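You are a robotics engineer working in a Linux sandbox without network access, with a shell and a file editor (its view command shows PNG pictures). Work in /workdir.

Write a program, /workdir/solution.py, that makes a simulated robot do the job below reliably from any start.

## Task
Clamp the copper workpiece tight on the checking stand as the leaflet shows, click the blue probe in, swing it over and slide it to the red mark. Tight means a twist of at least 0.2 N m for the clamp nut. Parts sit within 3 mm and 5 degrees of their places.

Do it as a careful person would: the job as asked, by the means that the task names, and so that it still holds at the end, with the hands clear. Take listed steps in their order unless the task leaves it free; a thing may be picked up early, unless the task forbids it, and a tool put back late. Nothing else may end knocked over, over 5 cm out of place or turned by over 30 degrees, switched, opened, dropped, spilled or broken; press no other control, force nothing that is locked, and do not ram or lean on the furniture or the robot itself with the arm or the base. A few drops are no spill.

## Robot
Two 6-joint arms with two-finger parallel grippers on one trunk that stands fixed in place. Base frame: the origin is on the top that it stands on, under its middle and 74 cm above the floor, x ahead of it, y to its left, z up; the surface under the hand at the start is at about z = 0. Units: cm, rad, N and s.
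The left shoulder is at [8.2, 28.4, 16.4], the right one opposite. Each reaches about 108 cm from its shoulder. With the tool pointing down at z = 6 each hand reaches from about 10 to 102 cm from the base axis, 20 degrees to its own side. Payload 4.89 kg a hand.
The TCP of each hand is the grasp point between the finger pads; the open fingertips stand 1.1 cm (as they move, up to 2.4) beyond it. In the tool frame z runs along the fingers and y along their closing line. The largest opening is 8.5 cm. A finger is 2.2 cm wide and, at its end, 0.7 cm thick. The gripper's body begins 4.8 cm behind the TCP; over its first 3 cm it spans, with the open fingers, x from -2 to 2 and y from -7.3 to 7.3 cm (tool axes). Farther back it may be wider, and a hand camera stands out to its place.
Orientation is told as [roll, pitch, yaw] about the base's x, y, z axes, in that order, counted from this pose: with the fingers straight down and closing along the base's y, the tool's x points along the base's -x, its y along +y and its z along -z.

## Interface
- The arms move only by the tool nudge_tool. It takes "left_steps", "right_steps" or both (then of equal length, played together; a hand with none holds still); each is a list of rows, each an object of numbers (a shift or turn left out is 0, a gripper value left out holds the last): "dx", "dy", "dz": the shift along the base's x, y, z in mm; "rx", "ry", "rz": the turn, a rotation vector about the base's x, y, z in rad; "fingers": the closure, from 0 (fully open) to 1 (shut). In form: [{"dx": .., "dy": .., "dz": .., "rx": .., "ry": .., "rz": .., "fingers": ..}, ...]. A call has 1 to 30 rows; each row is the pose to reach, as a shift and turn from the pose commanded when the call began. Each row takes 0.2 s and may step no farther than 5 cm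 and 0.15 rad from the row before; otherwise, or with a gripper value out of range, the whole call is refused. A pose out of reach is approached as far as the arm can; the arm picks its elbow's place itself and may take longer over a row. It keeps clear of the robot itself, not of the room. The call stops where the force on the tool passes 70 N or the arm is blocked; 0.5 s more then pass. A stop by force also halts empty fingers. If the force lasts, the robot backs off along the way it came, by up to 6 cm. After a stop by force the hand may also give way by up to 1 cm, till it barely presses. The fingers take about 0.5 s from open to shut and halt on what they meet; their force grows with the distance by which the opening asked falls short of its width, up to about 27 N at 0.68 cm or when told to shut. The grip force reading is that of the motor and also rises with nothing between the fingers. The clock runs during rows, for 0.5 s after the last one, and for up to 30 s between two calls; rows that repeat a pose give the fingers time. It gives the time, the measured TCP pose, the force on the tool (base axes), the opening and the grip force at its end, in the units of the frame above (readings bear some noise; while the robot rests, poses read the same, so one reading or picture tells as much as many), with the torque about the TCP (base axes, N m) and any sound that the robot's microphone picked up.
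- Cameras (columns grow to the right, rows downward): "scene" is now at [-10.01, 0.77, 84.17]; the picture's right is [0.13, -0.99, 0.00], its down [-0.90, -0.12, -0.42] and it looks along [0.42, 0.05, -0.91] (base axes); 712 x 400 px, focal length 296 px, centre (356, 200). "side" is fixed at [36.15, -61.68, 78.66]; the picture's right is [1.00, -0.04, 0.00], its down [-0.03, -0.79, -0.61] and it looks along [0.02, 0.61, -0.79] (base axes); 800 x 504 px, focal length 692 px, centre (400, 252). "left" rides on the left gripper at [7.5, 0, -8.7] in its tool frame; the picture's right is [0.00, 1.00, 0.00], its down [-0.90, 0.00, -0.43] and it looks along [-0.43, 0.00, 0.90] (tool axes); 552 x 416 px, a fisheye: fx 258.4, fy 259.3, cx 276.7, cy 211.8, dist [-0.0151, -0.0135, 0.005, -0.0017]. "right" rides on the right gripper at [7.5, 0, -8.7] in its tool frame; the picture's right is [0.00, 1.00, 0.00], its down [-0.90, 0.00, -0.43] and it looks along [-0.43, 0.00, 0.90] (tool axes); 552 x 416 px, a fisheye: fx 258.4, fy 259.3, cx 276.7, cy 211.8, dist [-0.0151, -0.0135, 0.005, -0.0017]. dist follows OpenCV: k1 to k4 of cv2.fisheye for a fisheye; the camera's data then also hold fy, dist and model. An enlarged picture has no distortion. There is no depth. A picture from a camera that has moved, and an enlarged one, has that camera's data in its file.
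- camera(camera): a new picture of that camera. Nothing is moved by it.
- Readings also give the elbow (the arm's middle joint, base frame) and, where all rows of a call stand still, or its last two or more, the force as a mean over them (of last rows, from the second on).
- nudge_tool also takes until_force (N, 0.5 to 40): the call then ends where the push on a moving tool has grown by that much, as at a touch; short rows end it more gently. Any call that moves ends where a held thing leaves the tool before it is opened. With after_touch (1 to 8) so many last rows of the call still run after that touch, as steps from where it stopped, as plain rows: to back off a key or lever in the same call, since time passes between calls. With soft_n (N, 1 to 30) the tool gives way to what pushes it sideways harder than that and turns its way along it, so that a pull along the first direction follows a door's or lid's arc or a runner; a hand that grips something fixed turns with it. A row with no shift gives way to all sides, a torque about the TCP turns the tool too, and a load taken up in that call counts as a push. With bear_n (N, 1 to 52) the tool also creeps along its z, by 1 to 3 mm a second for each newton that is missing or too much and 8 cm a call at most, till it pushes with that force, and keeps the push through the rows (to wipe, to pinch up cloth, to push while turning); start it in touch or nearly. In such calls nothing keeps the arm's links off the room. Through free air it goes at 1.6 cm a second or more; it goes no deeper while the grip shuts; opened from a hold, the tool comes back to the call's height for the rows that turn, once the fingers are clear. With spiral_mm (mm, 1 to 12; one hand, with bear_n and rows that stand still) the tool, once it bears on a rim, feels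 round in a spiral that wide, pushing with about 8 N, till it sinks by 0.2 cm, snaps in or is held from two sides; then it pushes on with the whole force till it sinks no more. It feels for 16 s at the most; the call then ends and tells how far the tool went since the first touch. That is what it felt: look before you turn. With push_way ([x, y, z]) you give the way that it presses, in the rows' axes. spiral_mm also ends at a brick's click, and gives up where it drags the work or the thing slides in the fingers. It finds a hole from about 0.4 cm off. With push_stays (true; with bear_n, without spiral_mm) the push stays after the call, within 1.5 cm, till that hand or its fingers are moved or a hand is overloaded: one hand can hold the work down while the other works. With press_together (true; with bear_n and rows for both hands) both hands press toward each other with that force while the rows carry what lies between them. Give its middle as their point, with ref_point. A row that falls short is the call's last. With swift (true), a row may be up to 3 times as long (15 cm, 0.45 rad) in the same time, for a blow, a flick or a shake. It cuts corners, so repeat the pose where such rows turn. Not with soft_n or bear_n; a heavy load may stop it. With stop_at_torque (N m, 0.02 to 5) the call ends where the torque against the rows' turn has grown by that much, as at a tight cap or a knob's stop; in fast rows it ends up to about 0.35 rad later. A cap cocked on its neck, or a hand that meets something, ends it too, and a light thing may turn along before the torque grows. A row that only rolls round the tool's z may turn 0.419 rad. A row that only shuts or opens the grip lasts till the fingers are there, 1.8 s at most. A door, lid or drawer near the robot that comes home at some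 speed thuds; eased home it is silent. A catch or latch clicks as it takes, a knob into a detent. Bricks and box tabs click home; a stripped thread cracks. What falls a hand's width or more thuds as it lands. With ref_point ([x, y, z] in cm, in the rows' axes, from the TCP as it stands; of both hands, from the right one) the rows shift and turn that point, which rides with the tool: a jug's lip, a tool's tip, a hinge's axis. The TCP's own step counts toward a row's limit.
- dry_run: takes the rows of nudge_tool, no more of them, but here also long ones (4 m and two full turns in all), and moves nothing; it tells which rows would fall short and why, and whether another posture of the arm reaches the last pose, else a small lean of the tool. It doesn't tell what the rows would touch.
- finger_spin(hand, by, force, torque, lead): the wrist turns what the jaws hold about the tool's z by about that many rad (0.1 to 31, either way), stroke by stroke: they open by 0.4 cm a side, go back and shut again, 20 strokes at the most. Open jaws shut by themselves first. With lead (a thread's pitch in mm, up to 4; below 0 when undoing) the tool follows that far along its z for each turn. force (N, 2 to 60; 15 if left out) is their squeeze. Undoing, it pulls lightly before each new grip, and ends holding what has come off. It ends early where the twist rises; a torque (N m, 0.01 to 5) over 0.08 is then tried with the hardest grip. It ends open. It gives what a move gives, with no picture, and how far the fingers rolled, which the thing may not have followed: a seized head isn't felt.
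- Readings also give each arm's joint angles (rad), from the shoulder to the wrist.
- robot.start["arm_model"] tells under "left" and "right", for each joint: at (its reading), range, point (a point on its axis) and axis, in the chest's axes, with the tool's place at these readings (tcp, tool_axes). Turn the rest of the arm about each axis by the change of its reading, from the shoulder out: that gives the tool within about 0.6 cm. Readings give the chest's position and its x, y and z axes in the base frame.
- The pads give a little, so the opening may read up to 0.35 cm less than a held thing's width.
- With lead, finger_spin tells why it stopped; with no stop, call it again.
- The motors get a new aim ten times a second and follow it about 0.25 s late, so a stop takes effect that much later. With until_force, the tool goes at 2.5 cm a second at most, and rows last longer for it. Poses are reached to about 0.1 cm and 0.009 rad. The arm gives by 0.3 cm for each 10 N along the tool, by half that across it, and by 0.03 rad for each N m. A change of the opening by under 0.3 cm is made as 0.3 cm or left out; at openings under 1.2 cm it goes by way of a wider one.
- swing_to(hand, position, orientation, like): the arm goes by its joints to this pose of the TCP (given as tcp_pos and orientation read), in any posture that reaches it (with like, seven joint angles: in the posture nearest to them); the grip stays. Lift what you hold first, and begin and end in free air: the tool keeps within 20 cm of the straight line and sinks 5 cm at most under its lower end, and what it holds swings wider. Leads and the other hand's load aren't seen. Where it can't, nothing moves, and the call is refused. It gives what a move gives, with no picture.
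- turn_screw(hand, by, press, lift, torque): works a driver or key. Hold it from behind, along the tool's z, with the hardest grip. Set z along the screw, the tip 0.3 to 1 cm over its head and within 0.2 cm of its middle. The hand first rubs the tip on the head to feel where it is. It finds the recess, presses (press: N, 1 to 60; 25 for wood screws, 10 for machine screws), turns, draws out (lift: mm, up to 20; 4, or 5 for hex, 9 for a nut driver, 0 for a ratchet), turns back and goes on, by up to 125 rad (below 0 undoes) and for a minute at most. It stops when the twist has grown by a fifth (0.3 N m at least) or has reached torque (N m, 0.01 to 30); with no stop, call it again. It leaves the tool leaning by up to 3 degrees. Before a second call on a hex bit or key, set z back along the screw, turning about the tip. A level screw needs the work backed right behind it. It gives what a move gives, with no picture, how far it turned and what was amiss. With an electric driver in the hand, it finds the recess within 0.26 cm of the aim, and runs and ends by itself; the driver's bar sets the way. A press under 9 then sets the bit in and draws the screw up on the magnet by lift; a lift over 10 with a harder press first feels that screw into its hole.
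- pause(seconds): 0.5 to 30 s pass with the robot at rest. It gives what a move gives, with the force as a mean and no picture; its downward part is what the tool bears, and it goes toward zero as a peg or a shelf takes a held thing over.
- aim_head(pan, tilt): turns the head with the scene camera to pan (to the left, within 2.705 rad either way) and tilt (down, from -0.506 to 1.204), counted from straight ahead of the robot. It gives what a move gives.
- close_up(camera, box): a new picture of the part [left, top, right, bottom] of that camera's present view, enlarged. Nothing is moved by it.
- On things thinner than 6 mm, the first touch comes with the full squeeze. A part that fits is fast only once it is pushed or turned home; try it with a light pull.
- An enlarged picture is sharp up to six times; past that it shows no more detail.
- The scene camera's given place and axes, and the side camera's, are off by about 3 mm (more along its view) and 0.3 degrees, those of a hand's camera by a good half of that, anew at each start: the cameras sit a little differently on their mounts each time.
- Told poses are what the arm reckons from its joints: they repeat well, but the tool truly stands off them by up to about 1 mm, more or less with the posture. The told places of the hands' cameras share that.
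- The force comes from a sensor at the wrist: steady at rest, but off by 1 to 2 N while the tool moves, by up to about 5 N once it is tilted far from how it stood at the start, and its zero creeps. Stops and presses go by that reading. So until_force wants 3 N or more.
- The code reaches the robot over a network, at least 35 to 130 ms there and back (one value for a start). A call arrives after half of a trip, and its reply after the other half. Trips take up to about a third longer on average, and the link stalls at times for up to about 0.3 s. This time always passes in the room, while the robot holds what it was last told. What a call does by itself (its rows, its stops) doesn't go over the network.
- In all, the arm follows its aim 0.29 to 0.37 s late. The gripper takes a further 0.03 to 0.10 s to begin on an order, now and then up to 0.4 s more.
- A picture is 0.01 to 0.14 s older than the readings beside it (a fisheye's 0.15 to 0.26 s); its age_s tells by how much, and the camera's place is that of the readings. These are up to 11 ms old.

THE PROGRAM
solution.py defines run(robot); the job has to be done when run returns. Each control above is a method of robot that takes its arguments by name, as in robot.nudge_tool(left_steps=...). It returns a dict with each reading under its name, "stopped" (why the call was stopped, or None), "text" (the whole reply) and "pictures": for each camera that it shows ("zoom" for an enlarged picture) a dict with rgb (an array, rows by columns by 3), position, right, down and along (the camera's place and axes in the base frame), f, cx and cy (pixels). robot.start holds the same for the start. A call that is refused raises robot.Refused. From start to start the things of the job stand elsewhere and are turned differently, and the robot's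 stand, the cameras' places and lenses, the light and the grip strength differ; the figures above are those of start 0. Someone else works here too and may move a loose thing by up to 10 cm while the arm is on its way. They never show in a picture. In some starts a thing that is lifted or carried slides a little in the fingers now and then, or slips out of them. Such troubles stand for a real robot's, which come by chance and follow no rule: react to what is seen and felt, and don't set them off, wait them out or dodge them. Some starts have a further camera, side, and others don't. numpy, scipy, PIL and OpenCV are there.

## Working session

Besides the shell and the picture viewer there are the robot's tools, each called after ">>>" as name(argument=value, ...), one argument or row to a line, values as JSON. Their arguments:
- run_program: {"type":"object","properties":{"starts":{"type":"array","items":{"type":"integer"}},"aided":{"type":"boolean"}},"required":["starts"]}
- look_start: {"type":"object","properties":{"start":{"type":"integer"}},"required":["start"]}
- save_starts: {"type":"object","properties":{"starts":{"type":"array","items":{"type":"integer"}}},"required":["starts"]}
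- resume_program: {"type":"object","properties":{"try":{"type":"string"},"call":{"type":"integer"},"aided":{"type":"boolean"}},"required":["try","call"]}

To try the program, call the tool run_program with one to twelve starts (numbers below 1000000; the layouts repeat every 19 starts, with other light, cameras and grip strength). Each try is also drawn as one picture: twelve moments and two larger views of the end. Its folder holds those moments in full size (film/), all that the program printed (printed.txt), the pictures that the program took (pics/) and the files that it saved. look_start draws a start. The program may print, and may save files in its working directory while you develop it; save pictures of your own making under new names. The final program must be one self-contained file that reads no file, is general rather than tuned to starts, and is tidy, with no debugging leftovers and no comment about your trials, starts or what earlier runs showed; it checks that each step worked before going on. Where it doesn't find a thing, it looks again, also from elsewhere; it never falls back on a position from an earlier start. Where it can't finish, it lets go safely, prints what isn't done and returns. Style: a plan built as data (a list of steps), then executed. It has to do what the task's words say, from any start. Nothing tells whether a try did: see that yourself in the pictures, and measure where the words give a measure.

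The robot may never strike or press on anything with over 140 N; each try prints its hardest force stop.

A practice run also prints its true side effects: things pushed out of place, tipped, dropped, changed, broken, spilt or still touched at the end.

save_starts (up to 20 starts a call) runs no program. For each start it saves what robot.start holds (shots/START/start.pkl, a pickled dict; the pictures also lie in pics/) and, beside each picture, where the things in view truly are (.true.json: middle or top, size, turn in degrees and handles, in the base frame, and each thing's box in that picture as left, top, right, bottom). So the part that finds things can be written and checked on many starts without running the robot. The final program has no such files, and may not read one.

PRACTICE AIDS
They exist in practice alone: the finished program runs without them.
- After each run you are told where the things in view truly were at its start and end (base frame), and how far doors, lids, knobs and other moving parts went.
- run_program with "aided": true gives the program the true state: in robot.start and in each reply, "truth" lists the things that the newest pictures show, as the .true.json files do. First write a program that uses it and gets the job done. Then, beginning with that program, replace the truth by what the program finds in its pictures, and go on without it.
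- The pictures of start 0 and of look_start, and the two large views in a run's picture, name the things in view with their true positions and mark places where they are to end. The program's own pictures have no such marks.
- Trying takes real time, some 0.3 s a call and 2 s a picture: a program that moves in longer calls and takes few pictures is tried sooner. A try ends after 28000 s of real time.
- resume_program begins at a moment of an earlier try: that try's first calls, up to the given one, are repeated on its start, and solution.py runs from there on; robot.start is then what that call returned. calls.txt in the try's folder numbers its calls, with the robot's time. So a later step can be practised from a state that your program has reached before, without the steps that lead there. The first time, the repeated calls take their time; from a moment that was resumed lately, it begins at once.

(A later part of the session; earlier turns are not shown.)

```bash
cd /workdir && ls src tmp && wc -l src/*.py && cat tmp/build.sh
```

```text
src:
10_geometry.py
20_vision.py
25_room.py
30_things.py
40_search.py
45_bench.py
50_hand.py
60_worker.py
70_job.py
90_plan.py
95_dev.py

tmp:
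a.txt
b.txt
benches.pkl
brief.sh
build.sh
calib.py
cands.pkl
cands.py
cands2.pkl
cands2.py
cands3.py
cands4.pkl
cands4.py
cands5.py
collect.py
dims.py
ds.py
e.py
e1.py
e10.py
e2.py
e3.py
e4.py
e5.py
e6.py
e7.py
e8.py
e9.py
ed.py
exp.sh
g1.py
lib0.py
m.png
m2.png
mont.py
mounts.pkl
o1
o1.txt
o2
o2.txt
ov.py
ov0.png
ov1.png
ov2.png
ov3.png
replay.py
s0.txt
s1.txt
src_bak_042
src_bak_045
t1.py
t2.py
t3.py
t_203.py
t_203b.py
t_7.py
t_a.py
t_bench.py
t_cam.py
t_diff.py
t_dims.py
t_exam.py
t_false.py
t_gap.py
t_h12.py
t_h13.py
t_hold.py
t_hold2.py
t_hold3.py
t_inv.py
t_lie.py
t_mast.py
t_mc.py
t_parts.py
t_pin.py
t_probe.py
t_prof.py
t_slide.py
t_survey.py
t_sv.py
t_swing.py
t_w2.py
t_wood.py
tri.py
v1.py
v2.py
v3.py
x1.py
x2.py
x_drag.py
x_drop.py
x_probe.py
x_profile.py
x_slip.py
   89 src/10_geometry.py
  227 src/20_vision.py
   73 src/25_room.py
  164 src/30_things.py
  153 src/40_search.py
  152 src/45_bench.py
  259 src/50_hand.py
  368 src/60_worker.py
  327 src/70_job.py
   45 src/90_plan.py
   45 src/95_dev.py
 1902 total
cd /workdir
if [ "$1" = final ]; then cat $(grep -L DEVFILE src/*.py) | grep -v '#DEV' > solution.py; else cat src/*.py > solution.py; fi
python3 -c "import solution"
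```

```bash
cd /workdir && cat src/10_geometry.py src/20_vision.py src/25_room.py
```

```text
import re
from dataclasses import dataclass
from functools import cached_property
from itertools import chain

import cv2
import numpy as np
from scipy.optimize import least_squares
from scipy.spatial.transform import Rotation

UP = np.array([0.0, 0.0, 1.0])
QUARTER = np.pi / 2


# ---------------------------------------------------------------- geometry
# A pose is [x, y, z, yaw, pitch]: cm in the base frame, a turn about the
# vertical, then a lean about the turned y axis (a hand's closing line).

def pose_of(position, yaw=0.0, pitch=0.0):
    return np.array([*position, yaw, pitch], float)


def axes_of(pose):
    """The rotation matrix of a pose, or of each in an array of poses."""
    pose = np.asarray(pose, float)
    cy, sy = np.cos(pose[..., 3]), np.sin(pose[..., 3])
    cp, sp = np.cos(pose[..., 4]), np.sin(pose[..., 4])
    cells = [cy * cp, -sy, cy * sp, sy * cp, cy, sy * sp, -sp, 0 * sp, cp]
    return np.stack(cells, -1).reshape(pose.shape[:-1] + (3, 3))


def point_on(pose, local):
    """Points given in a pose's own axes, in the base frame."""
    return pose[:3] + np.asarray(local, float) @ axes_of(pose).T


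def shifted(pose, shift):
    """The pose, or each in an array of poses, shifted along the base's axes."""
    return np.concatenate([pose[..., :3] + shift, pose[..., 3:]], -1)


def moved(pose, local):
    """The pose shifted along its own axes."""
    return shifted(pose, axes_of(pose) @ local)


def backed(pose, distance):
    return moved(pose, (0, 0, distance))


def at_height(pose, z):
    return pose_of((*pose[:2], z), *pose[3:])


def subdivided(path, step, turn):
    """Poses along a path, at most that far apart, resting once at each corner."""
    poses = []
    for start, end in zip(path, path[1:]):
        change = end - start
        count = max(np.linalg.norm(change[:3]) / step, np.hypot(*change[3:]) / turn)
        poses += list(np.linspace(start, end, int(count) + 2))
    return np.array(poses[1:])


def unit(vectors):
    return vectors / (np.linalg.norm(vectors, axis=-1, keepdims=True) + 1e-9)


def wrapped(angle, period=2 * np.pi):
    return (angle + period / 2) % period - period / 2


def grid(pose, **offsets):
    """All poses made by adding these offsets (x, y, z, yaw, pitch) to one."""
    ranges = [offsets.get(k, [0.0]) for k in ("x", "y", "z", "yaw", "pitch")]
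    return pose + np.stack(np.meshgrid(*ranges, indexing="ij"), -1).reshape(-1, 5)


def with_yaws(places, yaws, pitch=0.0):
    poses = np.zeros((len(places), len(yaws), 5))
    poses[..., :3], poses[..., 3], poses[..., 4] = places[:, None], yaws, pitch
    return poses.reshape(-1, 5)


def around(reach, step):
    count = int(round(reach / step))
    return np.arange(-count, count + 1) * step


# ------------------------------------------------------------------ vision
# A thing is found by laying its outline over the edges in a picture. An
# outline is an array of samples, each a point, the edge's direction there
# and a normal that has to face the camera for the edge to show.

def ring(radius, z, centre=(0, 0), facing=(0, 1), count=16):
    """A level circle; facing is its normal as (outward, upward)."""
    angle = (np.arange(count) + 0.5) * 2 * np.pi / count
    out = np.stack([np.cos(angle), np.sin(angle), 0 * angle], 1)
    return np.stack([radius * out + [*centre, z], np.cross(UP, out),
                     facing[0] * out + facing[1] * UP], 1)


def line(start, end, facing=(0, 0, 1), count=8):
    start, end = np.array(start, float), np.array(end, float)
    points = start + np.outer((np.arange(count) + 0.5) / count, end - start)
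    return np.stack(np.broadcast_arrays(points, unit(end - start), facing), 1)


def flanks(radius, low, high, count=8):
    """The two silhouette lines of a cylinder."""
    return np.vstack([line((0, y, low), (0, y, high), (1, 0, 0), count)
                      for y in (-radius, radius)])


def shading(radius, low, high, count=10):
    """Lines of light and shade along a cylinder, which show when it is seen from the side."""
    return np.vstack([line((radius * np.cos(a), radius * np.sin(a), low),
                           (radius * np.cos(a), radius * np.sin(a), high), (1, 0, -1), count)
                      for a in (-0.64, -0.2, 0.2, 0.64)])


def rectangle(x0, x1, y0, y1, z, corner=0.5, count=8):
    """A level rectangle without its rounded corners."""
    return np.vstack(
        [line((x, y0 + corner, z), (x, y1 - corner, z), count=count) for x in (x0, x1)]
        + [line((x0 + corner, y, z), (x1 - corner, y, z), count=count) for y in (y0, y1)])


class Outline:
    def __init__(self, *edges, turned=False, glance=0.0):
        """A turned body looks alike from all round: its x axis faces the eye.

        A face that is seen at a flatter angle than glance shows no edges.
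        """
        self.samples = np.vstack(edges)
        self.turned, self.glance = turned, glance

    def above(self, z):
        """The outline of a thing that is hidden up to that level."""
        return Outline(self.samples[self.samples[:, 0, 2] > z], turned=self.turned, glance=self.glance)

    def mirrored(self, z):
        """The outline's mirror image about that level."""
        return Outline(self.samples * [1, 1, -1] + np.outer((2 * z, 0, 0), UP), turned=self.turned)

    def placed(self, poses, eye):
        """Points, directions and visibility for each of the poses."""
        axes = axes_of(poses)
        if self.turned:
            side = unit(np.cross(axes[..., 2], eye - poses[:, :3]))
            axes = np.stack([np.cross(side, axes[..., 2]), side, axes[..., 2]], -1)
        moved = self.samples.reshape(-1, 3) @ axes.transpose(0, 2, 1)
        points = moved[:, 0::3] + poses[:, None, :3]
        facing = np.einsum("nmk,nmk->nm", moved[:, 2::3], eye - points)
        return points, moved[:, 1::3], facing > self.glance * np.linalg.norm(eye - poses[:, None, :3], axis=2)


class View:
    """An undistorted picture with its camera and its edges."""

    def __init__(self, picture, mount=np.zeros(6)):
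        self.picture = picture
        self.rgb = np.asarray(picture["rgb"], np.float32)
        self.focal = picture["f"]
        self.centre = np.array([picture["cx"], picture["cy"]])
        self.fields = {}
        self.correct(mount)

    def correct(self, mount):
        """Allow for the shift and turn of the camera on its mount."""
        self.mount = mount  #DEV
        told = np.array([self.picture[k] for k in ("right", "down", "along")])
        self.eye = self.picture["position"] + mount[:3] @ told
        self.axes = Rotation.from_rotvec(mount[3:]).as_matrix() @ told

    def project(self, points):
        local = (points - self.eye) @ self.axes.T
        return self.centre + self.focal * local[..., :2] / np.maximum(local[..., 2:], 0.1)

    def on_level(self, pixels, z):
        """Where the rays through these pixels meet the level z."""
        rays = self.axes[2] + (pixels - self.centre) / self.focal @ self.axes[:2]
        return self.eye + rays * (z - self.eye[2]) / rays[..., 2:]

    def pixels_per_cm(self, point):
        return self.focal / ((point - self.eye) @ self.axes[2])

    def sample(self, image, pixels):
        """The image's values at these pixels, zero outside it."""
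        flat = pixels.reshape(-1, 2).astype(np.float32)
        maps = np.pad(flat, ((0, 256 - len(flat) % 256), (0, 0))).reshape(-1, 256, 2)
        values = cv2.remap(image, maps, None, cv2.INTER_LINEAR).reshape((-1,) + image.shape[2:])
        return values[:len(flat)].reshape(pixels.shape[:-1] + image.shape[2:])

    @cached_property
    def colours(self):
        """A mask for each kind of colour, judged against the grey of the table."""
        rgb = cv2.blur(self.rgb, (3, 3)) + 1
        light = rgb.mean(2)
        tint = rgb / light[..., None]
        tint /= np.median(tint[np.ptp(tint, axis=2) < 0.3], axis=0)
        warm = tint[..., 0] - tint[..., 2]
        green = tint[..., 1] - (tint[..., 0] + tint[..., 2]) / 2
        light = light / np.median(light)
        lit, glare = light > 0.25, (rgb[..., 0] > 240) & (warm > 0.1)
        masks = {
            "copper": glare | lit & (warm > 0.65) & (green < -0.03) & (green > -0.35),
            "wood": lit & (warm > 0.3) & (warm < 0.85) & (green > -0.02),
            "red": (warm > 0.6) & (green < -0.45),
            "yellow": lit & (warm > 0.7) & (green > 0.1),
            "blue": warm < -0.85,
            "slate": lit & (warm < -0.1) & (warm > -0.42),
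            "black": light < 0.52,
            "steel": (light > 0.35) & (abs(warm) < 0.25),
        }
        return {name: mask.astype(np.float32) for name, mask in masks.items()}

    def uncovered(self, solids):
        """A mask of the picture without the silhouettes of these solids."""
        mask = np.ones(self.rgb.shape[:2], np.float32)
        for solid in solids:
            corners = solid.corners()
            if ((corners - self.eye) @ self.axes[2]).max() > 3:
                pixels = np.clip(self.project(corners), -20000, 20000).astype(np.int32)
                cv2.fillConvexPoly(mask, cv2.convexHull(pixels), 0)
        return mask

    def edges(self, blur):
        """Per pixel, the edge's doubled direction; weak edges count fully."""
        blur = round(max(blur, 0.8), 1)
        if blur not in self.fields:
            mix = np.array([[1, 1, 1], [0.7, 0, -0.7], [-0.4, 0.8, -0.4]], np.float32)
            smooth = cv2.GaussianBlur(self.rgb @ mix.T / 3, (0, 0), blur)
            gy, gx = np.gradient(smooth, axis=(0, 1))
            energy = (gx * gx + gy * gy).sum(2)
            noise = 3 * np.median(energy) + (0.3 / blur) ** 2
            level = cv2.GaussianBlur(energy, (0, 0), 1.5 * blur) + 0.25 * energy + noise
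            field = np.dstack([(gx * gx - gy * gy).sum(2), 2 * (gx * gy).sum(2)])
            self.fields[blur] = (field / level[..., None]).astype(np.float32)
        return self.fields[blur]

    @cached_property
    def streaks(self):
        """Per pixel, by how much a narrow streak near it outshines its sides."""
        scale = self.pixels_per_cm(self.on_level(np.array(self.rgb.shape[1::-1]) / 2, 1))
        wide, near = (cv2.getStructuringElement(cv2.MORPH_ELLIPSE, (int(size * scale) | 1,) * 2)
                      for size in (1.3, 0.5))
        light = cv2.blur(self.rgb.mean(2), (3, 3)) + 5
        return cv2.dilate(light / cv2.morphologyEx(light, cv2.MORPH_OPEN, wide) - 1, near)

    def gleam(self, poses):
        """How brightly a steel rod at each pose shines along its length, from 0 to 1."""
        points = poses[:, None, :3] + around(1.0, 0.5)[:, None] * axes_of(poses)[:, None, :, 2]
        return np.clip(self.sample(self.streaks, self.project(points)).min(1), 0, 1)

    def trace(self, outline, poses):
        """Pixels, normals in the picture and visibility of an outline."""
        points, directions, shown = outline.placed(poses, self.eye)
        pixels = self.project(points)
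        along = unit(self.project(points + 0.01 * directions) - pixels)
        return pixels, along[..., ::-1] * [1, -1], shown

    def agreement(self, pixels, normals, blur):
        field = self.sample(self.edges(blur), pixels)
        nx, ny = normals[..., 0], normals[..., 1]
        return field[..., 0] * (nx * nx - ny * ny) + field[..., 1] * 2 * nx * ny

    def score(self, outline, poses, grain):
        """How well each pose fits, about 0 to 1, for edges blurred by grain cm."""
        poses = np.atleast_2d(poses)
        blur = grain * self.pixels_per_cm(poses[:, :3].mean(0))
        scores = []
        for first in range(0, len(poses), 2000):
            pixels, normals, shown = self.trace(outline, poses[first:first + 2000])
            total = (self.agreement(pixels, normals, blur) * shown).sum(1)
            scores.append(total / np.maximum(shown.sum(1), 1))
        return np.concatenate(scores)

    def snap(self, outline, pose, grain):
        """For each sample of the outline, the nearest edge across it."""
        blur = max(grain * self.pixels_per_cm(pose[:3]), 0.8)
        pixels, normals, shown = (a[0] for a in self.trace(outline, pose[None]))
        steps = np.linspace(-3, 3, 49)
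        across = pixels[:, None] + normals[:, None] * steps[:, None] * blur
        profile = self.agreement(across, normals[:, None], blur)
        peak = (profile * np.exp(-steps ** 2 / 10)).argmax(1)
        near = np.maximum(profile, 0) ** 2 * (abs(steps - steps[peak, None]) < 1.1)
        offset = near @ steps / (near.sum(1) + 1e-6) * blur
        weight = np.clip(profile[np.arange(len(peak)), peak], 0, 1) * shown / blur
        return pixels + normals * offset[:, None], normals * weight[:, None]


def fit(sightings, start, spread, grains):
    """Adjust values till the outlines lie on their edges.

    sightings(values) lists (view, outline, pose); spread is how far each
    value may plausibly be off, zero for one that is known.
    """
    start, spread = np.array(start, float), np.array(spread, float)

    def misfit(free, targets):
        rests = [free]
        for (view, outline, pose), (edge, pull) in zip(sightings(start + free * spread), targets):
            pixels = view.project(outline.placed(pose[None], view.eye)[0][0])
            gap = 2 * ((pixels - edge) * pull).sum(1)
            rests.append(np.sign(gap) * np.sqrt(np.log1p(gap ** 2)))
        return np.concatenate(rests)

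    free = np.zeros(len(start))
    for grain in grains:
        targets = [view.snap(outline, pose, grain)
                   for view, outline, pose in sightings(start + free * spread)]
        free = least_squares(misfit, free, args=(targets,), method="lm", max_nfev=200).x
    return start + free * spread


# --------------------------------------------------------------- clearance
# Obstacles are solids; a hand is a set of balls, each [x, y, z, radius].

OPEN = 8.52


@dataclass(eq=False)
class Solid:
    """A box in its pose's axes, widened all round by a radius."""
    pose: np.ndarray
    half: tuple
    radius: float = 0.0

    def distance(self, points):
        past = abs((points - self.pose[:3]) @ axes_of(self.pose)) - self.half
        flat = (np.linalg.norm(np.maximum(past[..., :2], 0), axis=-1)
                + np.minimum(past[..., :2].max(-1), 0) - self.radius)
        upright = past[..., 2]
        return (np.hypot(np.maximum(flat, 0), np.maximum(upright, 0))
                + np.minimum(np.maximum(flat, upright), 0))

    def top(self):
        return self.corners()[:, 2].max()

    def is_under(self, points):
        """Whether each point is over this (level) solid."""
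        return self.distance(points * [1, 1, 0] + self.pose[2] * UP) < 0

    def corners(self):
        angle = (np.arange(24) + 0.5) * np.pi / 6
        out = np.stack([np.cos(angle), np.sin(angle), np.arange(24) - 11.5], 1)
        return point_on(self.pose, np.sign(out) * self.half + self.radius * out * [1, 1, 0])


def block(frame, xs, ys, zs, radius=0.0):
    spans = np.array([xs, ys, zs], float)
    return Solid(moved(frame, spans.mean(1)), np.ptp(spans, axis=1) / 2, radius)


def post(frame, centre, radius, low, high):
    return block(frame, centre[:1] * 2, centre[1:] * 2, (low, high), radius)


def gaps(balls, solids):
    """For each set of balls, its least distance from each of the solids."""
    return np.stack([(solid.distance(balls[..., :3]) - balls[..., 3]).min(-1)
                     for solid in solids], -1)


def sight_lines(eyes, point):
    """For each of the eyes, points (as balls) along its way to a point."""
    centres = point + np.arange(1.5, 16, 0.7)[:, None] * unit(eyes - point)[:, None]
    return np.pad(centres, ((0, 0), (0, 0), (0, 1)))


def finger_reach(width):
    """How far the fingertips stand beyond the TCP at this opening."""
    return np.interp(width, (0, 1.24, 2.56, 4.24, 5.9, OPEN), (2.41, 2.44, 2.38, 2.23, 1.91, 1.1))


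def gripper_balls(width):
    """The gripper and its camera in the hand's axes, z toward the wrist."""
    tip, inner = -finger_reach(width), width / 2
    finger = [(x, inner + 0.38, tip + z, 0.42) for x in (-0.72, 0, 0.72) for z in (0.42, 1.2, 2)]
    finger += [(x, inner + 0.85, tip + z, 0.5) for x in (-0.4, 0.4) for z in (1.1, 1.9)]
    finger += [(x, inner + 0.7, tip + 3, 0.7) for x in (-0.5, 0.5)]
    finger += [(x, inner + 0.7, tip + 4.7, 0.9) for x in (-1.1, 1.1)]
    finger += [(0, inner + 1.7, tip + 4.8, 1.4), (0, inner / 2 + 3, 5.2, 1.7),
               (0, 5.1, 7.5, 1.8), (0, 1.6, 5.4, 2.0), (0, 2, 8, 2.6)]
    body = [(0, 0, 11, 4.3), (0, 0, 15, 4.2), (0, 0, 19, 4.5), (-4.5, 0, 13, 2), (-7.6, 0, 9.8, 2.8)]
    return np.vstack([finger, np.multiply(finger, [1, -1, 1, 1]), body])
```

```bash
cd /workdir && cat src/30_things.py src/40_search.py src/45_bench.py
```

```text
# -------------------------------------------------------------- the things
# Shapes in cm, each in its own axes. Loose parts have their middle at zero.

SIDE, BEVEL, DOWN, FOOT = (1, 0), (1, 1), (0, -1), (1, -1.5)
LAPS = around(2 * np.pi, 2 * np.pi)
ANY_YAW = around(4.0, 0.2)
LEANS = (0, -0.2, 0.2, -0.35, 0.35, -0.55, 0.55, 0.8, 1.0, 1.15)
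SLANTS = (1.0, 0.8, -0.55, -0.4)


def lies(pitch):
    return abs(np.sin(pitch)) > 0.5


@dataclass(eq=False)
class Part:
    name: str
    outline: Outline
    colour: str
    half: tuple     # half its length, width and height
    rests: tuple    # (height of its middle, pitch) in which it can rest
    tips: float     # the fingertips' level on it, from its middle
    match: float    # the least score of its outline that is believed
    grain: float = 0.08
    two_ended: bool = False
    perch: float = 0.0  # the height of its middle on its wooden block, if it has one
    play: tuple = (0.8, 0.05)   # how far off the fingers' middle and how askew it may be held
    detail: Outline = None      # what shows of it in the fingers, if that is more

    def has_heading(self, pose):
        return not self.outline.turned or lies(pose[4])

    def is_sure(self, score):
        return score > self.match + 0.15

    def spans(self, pose, grips):
        """The part's width between the fingers at each grip: across it, or from end to end."""
        by_ends = self.has_heading(pose) & (abs(np.sin(grips[..., 3] - pose[3])) > 0.7)
        return 2 * np.where(by_ends, self.half[2], self.half[1])

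    def grips(self, pose, floor):
        """The poses of a hand that grip the part, if that rests so on this floor.

        A part that is not upright is taken at a slant, so that the hand can tip it
        a quarter turn and set it down again; or else straight from above.
        A short one that lies close to something may be taken by its ends.
        """
        turns = [0, np.pi] if self.has_heading(pose) else [0]
        if pose[4]:
            one_way = self.has_heading(pose) and not self.two_ended
            aside = max(self.tips + 0.25, 1.7 - self.half[2]) if lies(pose[4]) else 0.4
            ways = [(turn, lean, aside * np.sign(lean)) for turn in turns for lean in (0, *SLANTS)
                    if not (one_way and lean * np.cos(turn) < 0)]
            if lies(pose[4]) and max(self.half) < 3:
                ways += [(turn + QUARTER + askew, 0, aside) for turn in turns
                         for askew in around(0.4, 0.2) for aside in around(0.9, 0.3)]
            level = max(pose[2] - 1.2, floor + 0.1)
        else:
            ways = [(turn, 0, aside) for turn in turns for aside in (0, -0.7, 0.7)]
            ways += [(turn, lean, 0) for turn in turns for lean in LEANS[1:] if self.half[2] < 3]
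            level = max(pose[2] + self.tips, floor + 0.1)
        yaws = pose[3] + LAPS if self.has_heading(pose) else ANY_YAW
        grips = np.array([(pose[0] + aside * np.cos(yaw + turn), pose[1] + aside * np.sin(yaw + turn),
                           level + 1.1 * (np.cos(lean) + abs(np.sin(lean))), yaw + turn, lean)
                          for turn, lean, aside in ways for yaw in yaws])
        if pose[4]:
            grips[grips[:, 4] == 0, 2] += max(pose[2] - floor - 3, 0)
        reaches = finger_reach(self.spans(pose, grips)) - 1.1
        return shifted(grips, reaches[:, None] * axes_of(grips)[..., 2])

    def solids(self, pose):
        length, width, height = self.half
        if self.outline.turned:
            return [post(pose, (0, 0), width, -height, height)]
        return [block(pose, (-length, length), (-width, width), (-height, 0.4)),
                post(pose, BOSS, 1.4, 0, height)]


BOSS = (2.2, 0)
PIN = Part("pin", Outline(
    ring(0.38, 1.5, facing=BEVEL), ring(0.5, 1.33, facing=BEVEL), flanks(0.5, -1.3, 1.3),
    shading(0.5, -1.3, 1.3), ring(0.5, -1.35, facing=SIDE, count=24), ring(0.38, -1.5, facing=FOOT),
    turned=True),
    "steel", (0.5, 0.5, 1.5), ((1.5, 0), (0.5, QUARTER)), tips=0.35, match=0.42, two_ended=True)
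PAST_PIN = [Outline(flanks(0.5, *span, 6), shading(0.5, *span, 4), turned=True)
            for span in ((2.5, 4.5), (-4.5, -2.5))]
BOSS_RINGS = Outline(ring(1.39, 0.8, BOSS), ring(0.52, 0.8, BOSS))
WORKPIECE_FACE = Outline(rectangle(-5.68, 5.68, -2.19, 2.19, 0.4), ring(0.64, 0.4, (4.8, 0)),
                         ring(0.64, 0.4, (-4.8, 0)), ring(0.57, 0.4, (-1.6, 0)))
WORKPIECE = Part(
    "workpiece",
    Outline(WORKPIECE_FACE.samples, BOSS_RINGS.samples, WORKPIECE_FACE.mirrored(-0.2).samples, glance=0.2),
    "copper", (5.7, 2.2, 0.8), ((0.8, 0), (5.7, QUARTER), (0.75, 3.2)), tips=-0.5, match=0.42, grain=0.16)
WASHER = Part("washer", Outline(
    ring(1.28, 0.15, count=32), ring(0.46, 0.15), ring(1.3, -0.15, facing=SIDE), turned=True),
    "steel", (1.3, 1.3, 0.2), ((0.2, 0),), tips=-0.22, match=0.6, perch=2.1)
NUT = Part("nut", Outline(
    ring(1.27, 0.75, count=24), ring(1.27, 0.75, facing=SIDE), ring(0.46, 0.75), flanks(1.28, -0.3, 0.7, 3),
    ring(1.27, -0.28, facing=SIDE, count=24), ring(1.27, -0.28, facing=DOWN),
    ring(0.8, -0.75, facing=FOOT, count=24), ring(0.46, -0.75, facing=DOWN), turned=True),
    "black", (1.3, 1.3, 0.75), ((0.75, 0), (1.3, QUARTER), (0.75, np.pi)),
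    tips=-0.45, match=0.45, play=(0.15, 0.05))
PROBE = Part("probe", Outline(
    ring(0.62, 5.8), ring(1.15, 5.15, facing=BEVEL, count=24), flanks(1.15, -0.7, 4.65),
    ring(1.15, -0.8, facing=SIDE, count=24), turned=True),
    "blue", (1.15, 1.15, 6.0), ((1.15, QUARTER),), tips=2.9, match=0.55, perch=6.6, play=(6.0, QUARTER),
    detail=Outline(
        ring(0.43, 6.05), ring(0.62, 5.53, facing=SIDE), ring(0.99, 5.53), flanks(1.15, -0.4, 4.65),
        *(ring(1.15, z, facing=SIDE, count=24) for z in (5.24, -0.55)),
        *(ring(1.15, z, facing=(1, -0.3)) for z in (0.68, 1.18, 1.68)),
        flanks(0.6, -4.4, -2.6, 4), ring(0.6, -4.5, facing=SIDE, count=32), turned=True))

# The stand's zero is on the table, under the middle of its blue plate.
PLATE_TOP = 2.0
HOLES = ((-8.25, -5.3), (-8.25, 4.3))
STUD = (-8.25, 1.1)
THREAD_LEAD = 1.25  # mm
PIVOT = (1.77, -4.92)
BOLTS = ((-3.48, -7.51), (-3.48, 7.23), (3.58, 7.23))
STAND = Outline(
    rectangle(-11.7, -4.77, -8.5, 8.46, PLATE_TOP, 0.8, 10),
    rectangle(-4.77, 4.75, -8.5, 8.46, PLATE_TOP, 0.8, 10)[10:],
    *(ring(0.54, 1.92, hole) for hole in HOLES),
    *(ring(0.57, 2.22, bolt, count=12) for bolt in BOLTS),
    ring(1.1, 9.7, PIVOT), ring(0.34, 4.3, STUD, count=12))


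def stand_solids(pose):
    return [block(pose, (-11.2, 4.25), (-8, 8), (0, PLATE_TOP), 0.5),
            post(pose, PIVOT, 2.0, 0, 9.7), post(pose, STUD, 0.45, 0, 4.3),
            *(post(pose, bolt, 0.6, 0, 2.25) for bolt in BOLTS)]


# The swing arm's zero is under the pivot; swung home it has the stand's yaw.
# The slide's zero is the arm's, shifted outward by its travel.
KNOB = (-13.5, 0)
KNOB_TOP = 11.2
SOCKET = (-7.2, 2.2)
SOCKET_TOP = 8.8
SCALE_TOP = 8.0
SWING_ARM = Outline(
    ring(1.1, 9.7), ring(0.7, KNOB_TOP, KNOB), line((-5.2, -2.44, SCALE_TOP), (-14, -2.44, SCALE_TOP)),
    *(line((-2, y, 8.45), (-12.5, y, 8.45), count=12) for y in (-0.79, 0.79)))
SLIDE = Outline(ring(0.63, SOCKET_TOP, SOCKET), ring(1.19, SOCKET_TOP, SOCKET, count=24),
                rectangle(-8.45, -5.95, -1.1, 1.1, SOCKET_TOP, 0.2, 4)[:12])


def swing_solids(arm, slide):
    return [block(arm, (-14.3, 0), (-2.5, 0.8), (7, 8.45)), post(arm, KNOB, 0.7, 8, KNOB_TOP),
            block(slide, (-8.45, -5.95), (-1.2, 1.2), (6.8, SOCKET_TOP)),
            post(slide, SOCKET, 1.2, 6.8, SOCKET_TOP)]


# The leaflet's zero is the middle of its foot; it leans back from there.
LEAFLET_LEAN = 0.495
LEAFLET = Outline(
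    line((0, -21, 0), (0, 21, 0), count=40),
    *(line((0, y, 0), (8.6, y, 15.9), count=16) for y in (-21, 21)))


def leaflet_solid(pose):
    return block(pose_of(pose[:3], pose[3], LEAFLET_LEAN), (-0.2, 12), (-21, 21), (-1, 30.5), 0.4)


# ------------------------------------------------------------------ search

AREA = np.array([[3.0, -38.0], [68.0, 44.0]])   # the table's part that is searched
OVERVIEW = AREA + [[-1, -7], [12, 7]]


def level_grid(area, z, step):
    xs, ys = (np.arange(low, high, step) for low, high in area.T)
    return np.stack(np.broadcast_arrays(xs[:, None], ys[None], z), -1)


def area_round(point, reach):
    return point[:2] + np.array([[-reach], [reach]])


def seeds(view, colour, area, z, step, radius):
    """Places at the level z around which the picture mostly has that colour."""
    places = level_grid(area, z, step)
    share = view.sample(view.colours[colour], view.project(places))
    share = cv2.blur(share, (max(1, int(2 * radius / step)),) * 2)
    return places[share > 0.6]


def among_edges(view, places, reach, grain):
    """Those of the places around which the picture has many edges."""
    scale = view.pixels_per_cm(places.mean(0))
    density = cv2.blur(np.linalg.norm(view.edges(grain * scale), axis=2), (int(2 * reach * scale) | 1,) * 2)
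    return places[view.sample(density, view.project(places)) > 0.31]


def best_apart(poses, scores, apart, count):
    """The best (score, pose) pairs, none nearer to a better one than that."""
    found = []
    while len(poses) and len(found) < count:
        best = scores.argmax()
        found.append((scores[best], poses[best]))
        keep = np.linalg.norm(poses[:, :2] - poses[best, :2], axis=1) > apart
        poses, scores = poses[keep], scores[keep]
    return found


def best_of(found):
    return max(found, key=lambda pair: pair[0], default=(0.0, None))


def polished(view, outline, pose, spread, grain):
    """The pose fitted ever more finely, with its score."""
    pose = fit(lambda p: [(view, outline, p)], pose, spread, (grain, 0.7 * grain, 0.5 * grain))
    return view.score(outline, pose, 0.5 * grain)[0], pose


def find_fixture(view, outline, places, yaws, grain):
    """The best (score, pose) of a big thing standing on the table."""
    poses = with_yaws(places.reshape(-1, 3) * [1, 1, 0], yaws)
    rough = best_apart(poses, view.score(outline, poses, grain), 1.0, 5) if len(poses) else []
    return best_of(polished(view, outline, pose, [1, 1, 0, 0.1, 0], grain) for _, pose in rough)


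def misgiving(view, part, pose, solids, black):
    """What speaks against a match: a less usual rest, or signs of something else.

    The nut's underside has faint edges, so a match counts for more.
    """
    def blackness(radius):
        return view.sample(black, view.project(pose[:3] + ring(radius, 0)[:, 0])).mean()

    doubt = 0.09 * lies(pose[4])
    if part is NUT:
        doubt += 0.3 * blackness(2.7) + 0.4 * max(0.6 - blackness(0.8), 0)
        doubt -= 0.13 * (axes_of(pose)[:, 2] @ (view.eye - pose[:3]) < 0)
    if part is WORKPIECE and pose[4]:
        boss = (view.score(BOSS_RINGS.mirrored(-0.2), pose, grain)[0] for grain in (0.08, 0.16))
        doubt = 0.12 + 0.5 * max(0, *boss)
    if part is PIN:
        core = view.project(point_on(pose, np.outer((0, 1.5), UP)))
        doubt += 0.3 * blackness(1.9) + 0.3 * (1 - view.sample(view.colours["steel"], core).min())
        doubt += 0.15 * sum(max(view.score(edges, pose, 0.08)[0], 0) for edges in PAST_PIN)
        doubt += np.clip(0.8 - min(solid.distance(pose[:3]) for solid in solids), 0, 0.3)
        doubt += 0.17 * (pose[2] > PLATE_TOP + 1)
    return doubt


def find_part(view, part, floor, z, pitch, area, solids):
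    """Likely (score, pose) pairs of a part over a floor, with its middle at the level z.

    Places at which the picture shows one of the solids are passed over.
    """
    def sheen(poses):
        return 0.35 * view.gleam(poses) if part is PIN and pitch else np.zeros(len(poses))

    def best(poses, blur, count):
        return best_apart(poses, view.score(outline, poses, blur) + sheen(poses), 0.8, count)

    outline, grain, step = part.outline, part.grain, 3 * part.grain
    places = seeds(view, part.colour, area, z, step, 0.8 * (min(part.half) if lies(pitch) else part.half[1]))
    places = places[floor.is_under(places)]
    if len(places) and part.colour in ("steel", "black"):
        places = among_edges(view, places, 1.3 * part.half[1], grain)
    ends = places[:, None] + np.outer((-0.9, 1.0), UP) * part.half[1 if lies(pitch) else 2]
    uncovered = view.uncovered(solids)
    places = places[view.sample(uncovered, view.project(ends)).any(1)]
    if not len(places):
        return []
    turn, yaws, flips = 0, [0.0], [0.0]
    if part.has_heading(pose_of(places[0], 0, pitch)):
        turn, flips = 1.3 * step / max(part.half), [0, np.pi][:2 - part.two_ended]
        yaws = around(len(flips) * QUARTER, turn)
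    blur, count = (1.3 * grain, 40) if part is PIN else (1.8 * grain, 20)
    nearby = around(5 * grain, grain)
    found = [best(grid(pose, x=nearby, y=nearby, yaw=flip + np.unique([-turn / 2, 0, turn / 2])), grain, 1)[0]
             for _, pose in best(with_yaws(places, yaws, pitch), blur, count) for flip in flips]
    black = view.colours["black"] * uncovered
    found.sort(key=lambda pair: misgiving(view, part, pair[1], solids, black) - pair[0])
    fitted = [polished(view, outline, pose, [0.15, 0.15, 0, turn / 3, 0], grain) for _, pose in found[:6]]
    return [(score + sheen(pose[None])[0] - misgiving(view, part, pose, solids, black), pose)
            for score, pose in fitted]


def find_propped(view, part, pose):
    """If a part near that pose plainly leans on something, the pose in which it would lie level."""
    starts = grid(pose, z=[0.4], yaw=[0] if part.has_heading(pose) else [0, QUARTER], pitch=[-0.4, 0.4])
    score, seen = best_of(polished(view, part.outline, start, [0.4, 0.4, 0.4, 0.2, 0.2], 0.15)
                          for start in starts)
    return pose_of((*seen[:2], pose[2]), seen[3], pose[4]) if part.is_sure(score - 0.1) else None


def find_slide(view, arm):
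    """The (score, frame) of the slide on the arm, while its socket is empty."""
    frames = np.array([moved(arm, (-travel, 0, 0)) for travel in np.arange(-0.3, 4.6, 0.1)])
    frame = frames[view.score(SLIDE, frames, 0.1).argmax()]
    return polished(view, SLIDE, frame, [0.05, 0.05, 0, 0, 0], 0.08)


def place_on_scale(view, arm, colour):
    """How far out along the arm's scale a colour shows, or None."""
    pixels = np.argwhere(view.colours[colour])[:, ::-1]
    along, across, _ = ((view.on_level(pixels, SCALE_TOP) - arm[:3]) @ axes_of(arm)).T
    places = -along[(along > -13) & (along < -5) & (across > -2.3) & (across < -1.0)]
    return np.median(places) if len(places) > 10 else None


def find_wood(view):
    """The level rectangles, as (pose, half sizes), that wooden blocks stand on."""
    step, wood = 0.2, view.colours["wood"]
    seen = [view.sample(wood, view.project(level_grid(AREA, z, step))) > 0.5 for z in (0, 1)]
    blobs = cv2.findContours((seen[0] & seen[1]).astype(np.uint8), cv2.RETR_EXTERNAL,
                             cv2.CHAIN_APPROX_SIMPLE)[0]
    boxes = [cv2.minAreaRect(blob[..., ::-1].copy()) for blob in blobs]
    return [(pose_of((*(AREA[0] + step * np.array(middle)), 0), np.radians(angle)),
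             step * (np.array(size) + 1) / 2)
            for middle, size, angle in boxes if min(size) * step > 2.2]


# --------------------------------------------------------------- the bench

ORIGIN = pose_of((0, 0, 0))
TABLE = block(ORIGIN, (-30, 150), (-150, 150), (-5, 0))
TRUNK = [post(ORIGIN, (0, 0), 5.6, 0, 7), block(ORIGIN, (-13, 7.5), (-2.9, 2.9), (7, 9.6)),
         block(ORIGIN, (-13, 1.5), (-2.5, 2.5), (7, 30)),
         *(post(ORIGIN, (6, y), 12.5, 0, 5) for y in (-42, 42))]


class Bench:
    """What is known of the things on the table."""

    def __init__(self):
        self.stand = self.leaflet = None
        self.swing = self.travel = 0.0
        self.wood, self.holder = [], []
        self.fitted = []    # (part, pose) of what has been put in place
        self.loose = {}     # for each part still needed, its likely (score, pose) pairs
        self.wanted = [WORKPIECE, PROBE, NUT, WASHER, PIN, PIN]
        self.lost_at = None     # where the part in hand was last known to be
        self.doubted = []   # (part, pose) where a closer look showed nothing
        self.blocked = []   # grips on the way to which the fingers met something

    def arm_frame(self, swing=None):
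        pivot = moved(self.stand, (*PIVOT, 0))
        return pose_of(pivot[:3], pivot[3] + (self.swing if swing is None else swing))

    def slide_frame(self):
        return moved(self.arm_frame(), (-self.travel, 0, 0))

    def fixtures(self):
        return [*TRUNK, *stand_solids(self.stand), leaflet_solid(self.leaflet),
                *swing_solids(self.arm_frame(), self.slide_frame())]

    def bounds(self):
        """The table, its ends that are not searched, and the wall behind the leaflet."""
        return [TABLE, *(block(ORIGIN, (20, 150), ys, (0, 10)) for ys in ((-150, -41), (50, 150))),
                block(ORIGIN, (self.leaflet[0] + 19, 150), (-150, 150), (0, 150))]

    def parts(self, but_kind=None):
        """The (part, pose) of everything fitted, and of the likeliest loose parts."""
        return self.fitted + [(part, pose) for part, found in self.loose.items() if part is not but_kind
                              for score, pose in found[:self.wanted.count(part)] if score > part.match]

    def solids(self, but=None):
        """Everything that a hand has to keep clear of, but the part at that pose."""
        kept = [solid for part, pose in self.parts() for solid in part.solids(pose)
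                if but is None or np.linalg.norm(pose[:3] - but[:3]) > 0.95]
        return self.bounds() + self.fixtures() + self.wood + self.holder + kept

    def find_fixtures(self, view):
        """Look for the stand and the leaflet; tells whether both show."""
        plate = seeds(view, "slate", AREA, PLATE_TOP, 0.6, 3.5)
        score, stand = find_fixture(view, STAND, plate, around(np.pi, 0.07), 0.35)
        if score < 0.5:
            return False
        behind = level_grid(stand[:2] + np.array([[-2, -25], [26, 25]]), 0, 0.7)
        score, self.leaflet = find_fixture(view, LEAFLET, behind, around(0.35, 0.035), 0.5)
        self.stand = pose_of(stand[:3], wrapped(stand[3]))
        return score > 0.6

    def find_swing_arm(self, view):
        """The (score, frame) of the swing arm."""
        frames = np.array([self.arm_frame(angle) for angle in np.arange(-0.1, 1.6, 0.01)])
        frame = frames[view.score(SWING_ARM, frames, 0.15).argmax()]
        return polished(view, SWING_ARM, frame, [0.1, 0.1, 0, 0.03, 0], 0.12)

    def rank(self, part, found):
        """Keep those of these places of a part that are worth a closer look, the best first."""
        def doubt(pose):
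            return 0.3 * sum(other is part and np.linalg.norm(pose[:2] - where[:2]) < 1.0
                             for other, where in self.doubted)

        scores = np.array([score - doubt(pose) for score, pose in found])
        ranked = best_apart(np.array([pose for _, pose in found]), scores, 1.5, 5)
        self.loose[part] = [(score, pose) for score, pose in ranked if score > part.match - 0.14]

    def floors(self, part):
        """The level tops on which a part may come to lie."""
        slabs = [other.solids(pose)[0] for other, pose in self.parts(part) if other is WORKPIECE]
        return [TABLE, stand_solids(self.stand)[0], *self.wood, *slabs]

    def floor_under(self, part, pose):
        return max(floor.top() for floor in self.floors(part)
                   if floor is TABLE or floor.is_under(pose[:3]) and floor.top() < pose[2])

    def stances(self, part, floors):
        """The ways (floor, height of its middle, pitch) in which a part may rest, likeliest first."""
        perches = [(wood, part.perch, 0) for wood in self.wood if part.perch]
        return [perches] + [[(floor, floor.top() + z, pitch) for floor in floors] for z, pitch in part.rests]

    def search(self, part, views, stances, area=AREA):
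        """Likely (score, pose) pairs of a part that rests in one of these ways."""
        solids = self.fixtures() + self.wood
        solids += [solid for other, pose in self.parts(part) for solid in other.solids(pose)]
        return [pair for view in views for floor, z, pitch in stances
                for pair in find_part(view, part, floor, z, pitch, area,
                                      [solid for solid in solids if solid.top() > floor.top() + 0.1])]

    def search_all(self, part, view, area):
        """Likely (score, pose) pairs of a part, however it rests."""
        return self.search(part, [view], sum(self.stances(part, self.floors(part)), []), area)

    def find_loose(self, overview, tiles):
        """Look for everything that is not in place yet."""
        self.loose = {}
        self.wood = [Solid(pose, (*half, 1.6)) for pose, half in find_wood(overview)]
        for part in dict.fromkeys(self.wanted):
            found = []
            for stances in self.stances(part, [TABLE]):
                found += self.search(part, [overview] if part is WORKPIECE else tiles, stances)
                self.rank(part, found)
                if sum(part.is_sure(score) for score, _ in self.loose[part]) >= self.wanted.count(part):
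                    break
        for part, pose in self.parts():
            if part is PROBE and not pose[4] and part in self.wanted:
                self.holder = [post(at_height(pose, 0), (0, 0), 3.2, 0, 4.6)]
            for wood in self.wood:
                if part is WASHER and wood.is_under(pose[:3]):
                    wood.half = (*wood.half[:2], 1.1)

    def replace(self, part, old, new):
        """Note that a loose part is no longer at one pose, or is now at another."""
        kept = [(score, pose) for score, pose in self.loose.get(part, [])
                if old is None or np.linalg.norm(pose[:2] - old[:2]) > 1.5]
        self.loose[part] = kept if new is None else [(1.0, new)] + kept

    def note_fitted(self, part, pose):
        self.fitted.append((part, pose))
        self.wanted.remove(part)

    def place_of(self, part):
        return next(pose for other, pose in self.fitted if other is part)

    def set_swing(self, swing, travel):
        """Note the arm's angle and the slide's travel; a fitted probe rides along."""
        self.swing, self.travel = swing, travel
        for part, pose in self.fitted:
            if part is PROBE:
                pose[:2] = point_on(self.slide_frame(), (*SOCKET, 0))[:2]

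    def follow_socket(self, place):
        """Note the arm's angle and the slide's travel that bring the socket to this place."""
        x, y, _ = (place[:3] - self.arm_frame(0)[:3]) @ axes_of(self.stand)
        out = np.sqrt(x ** 2 + y ** 2 - SOCKET[1] ** 2)
        self.set_swing(wrapped(np.arctan2(y, x) - np.arctan2(SOCKET[1], -out)), out + SOCKET[0])

    def doubt(self, part, pose):
        self.doubted.append((part, pose))
        self.replace(part, pose, None)
```

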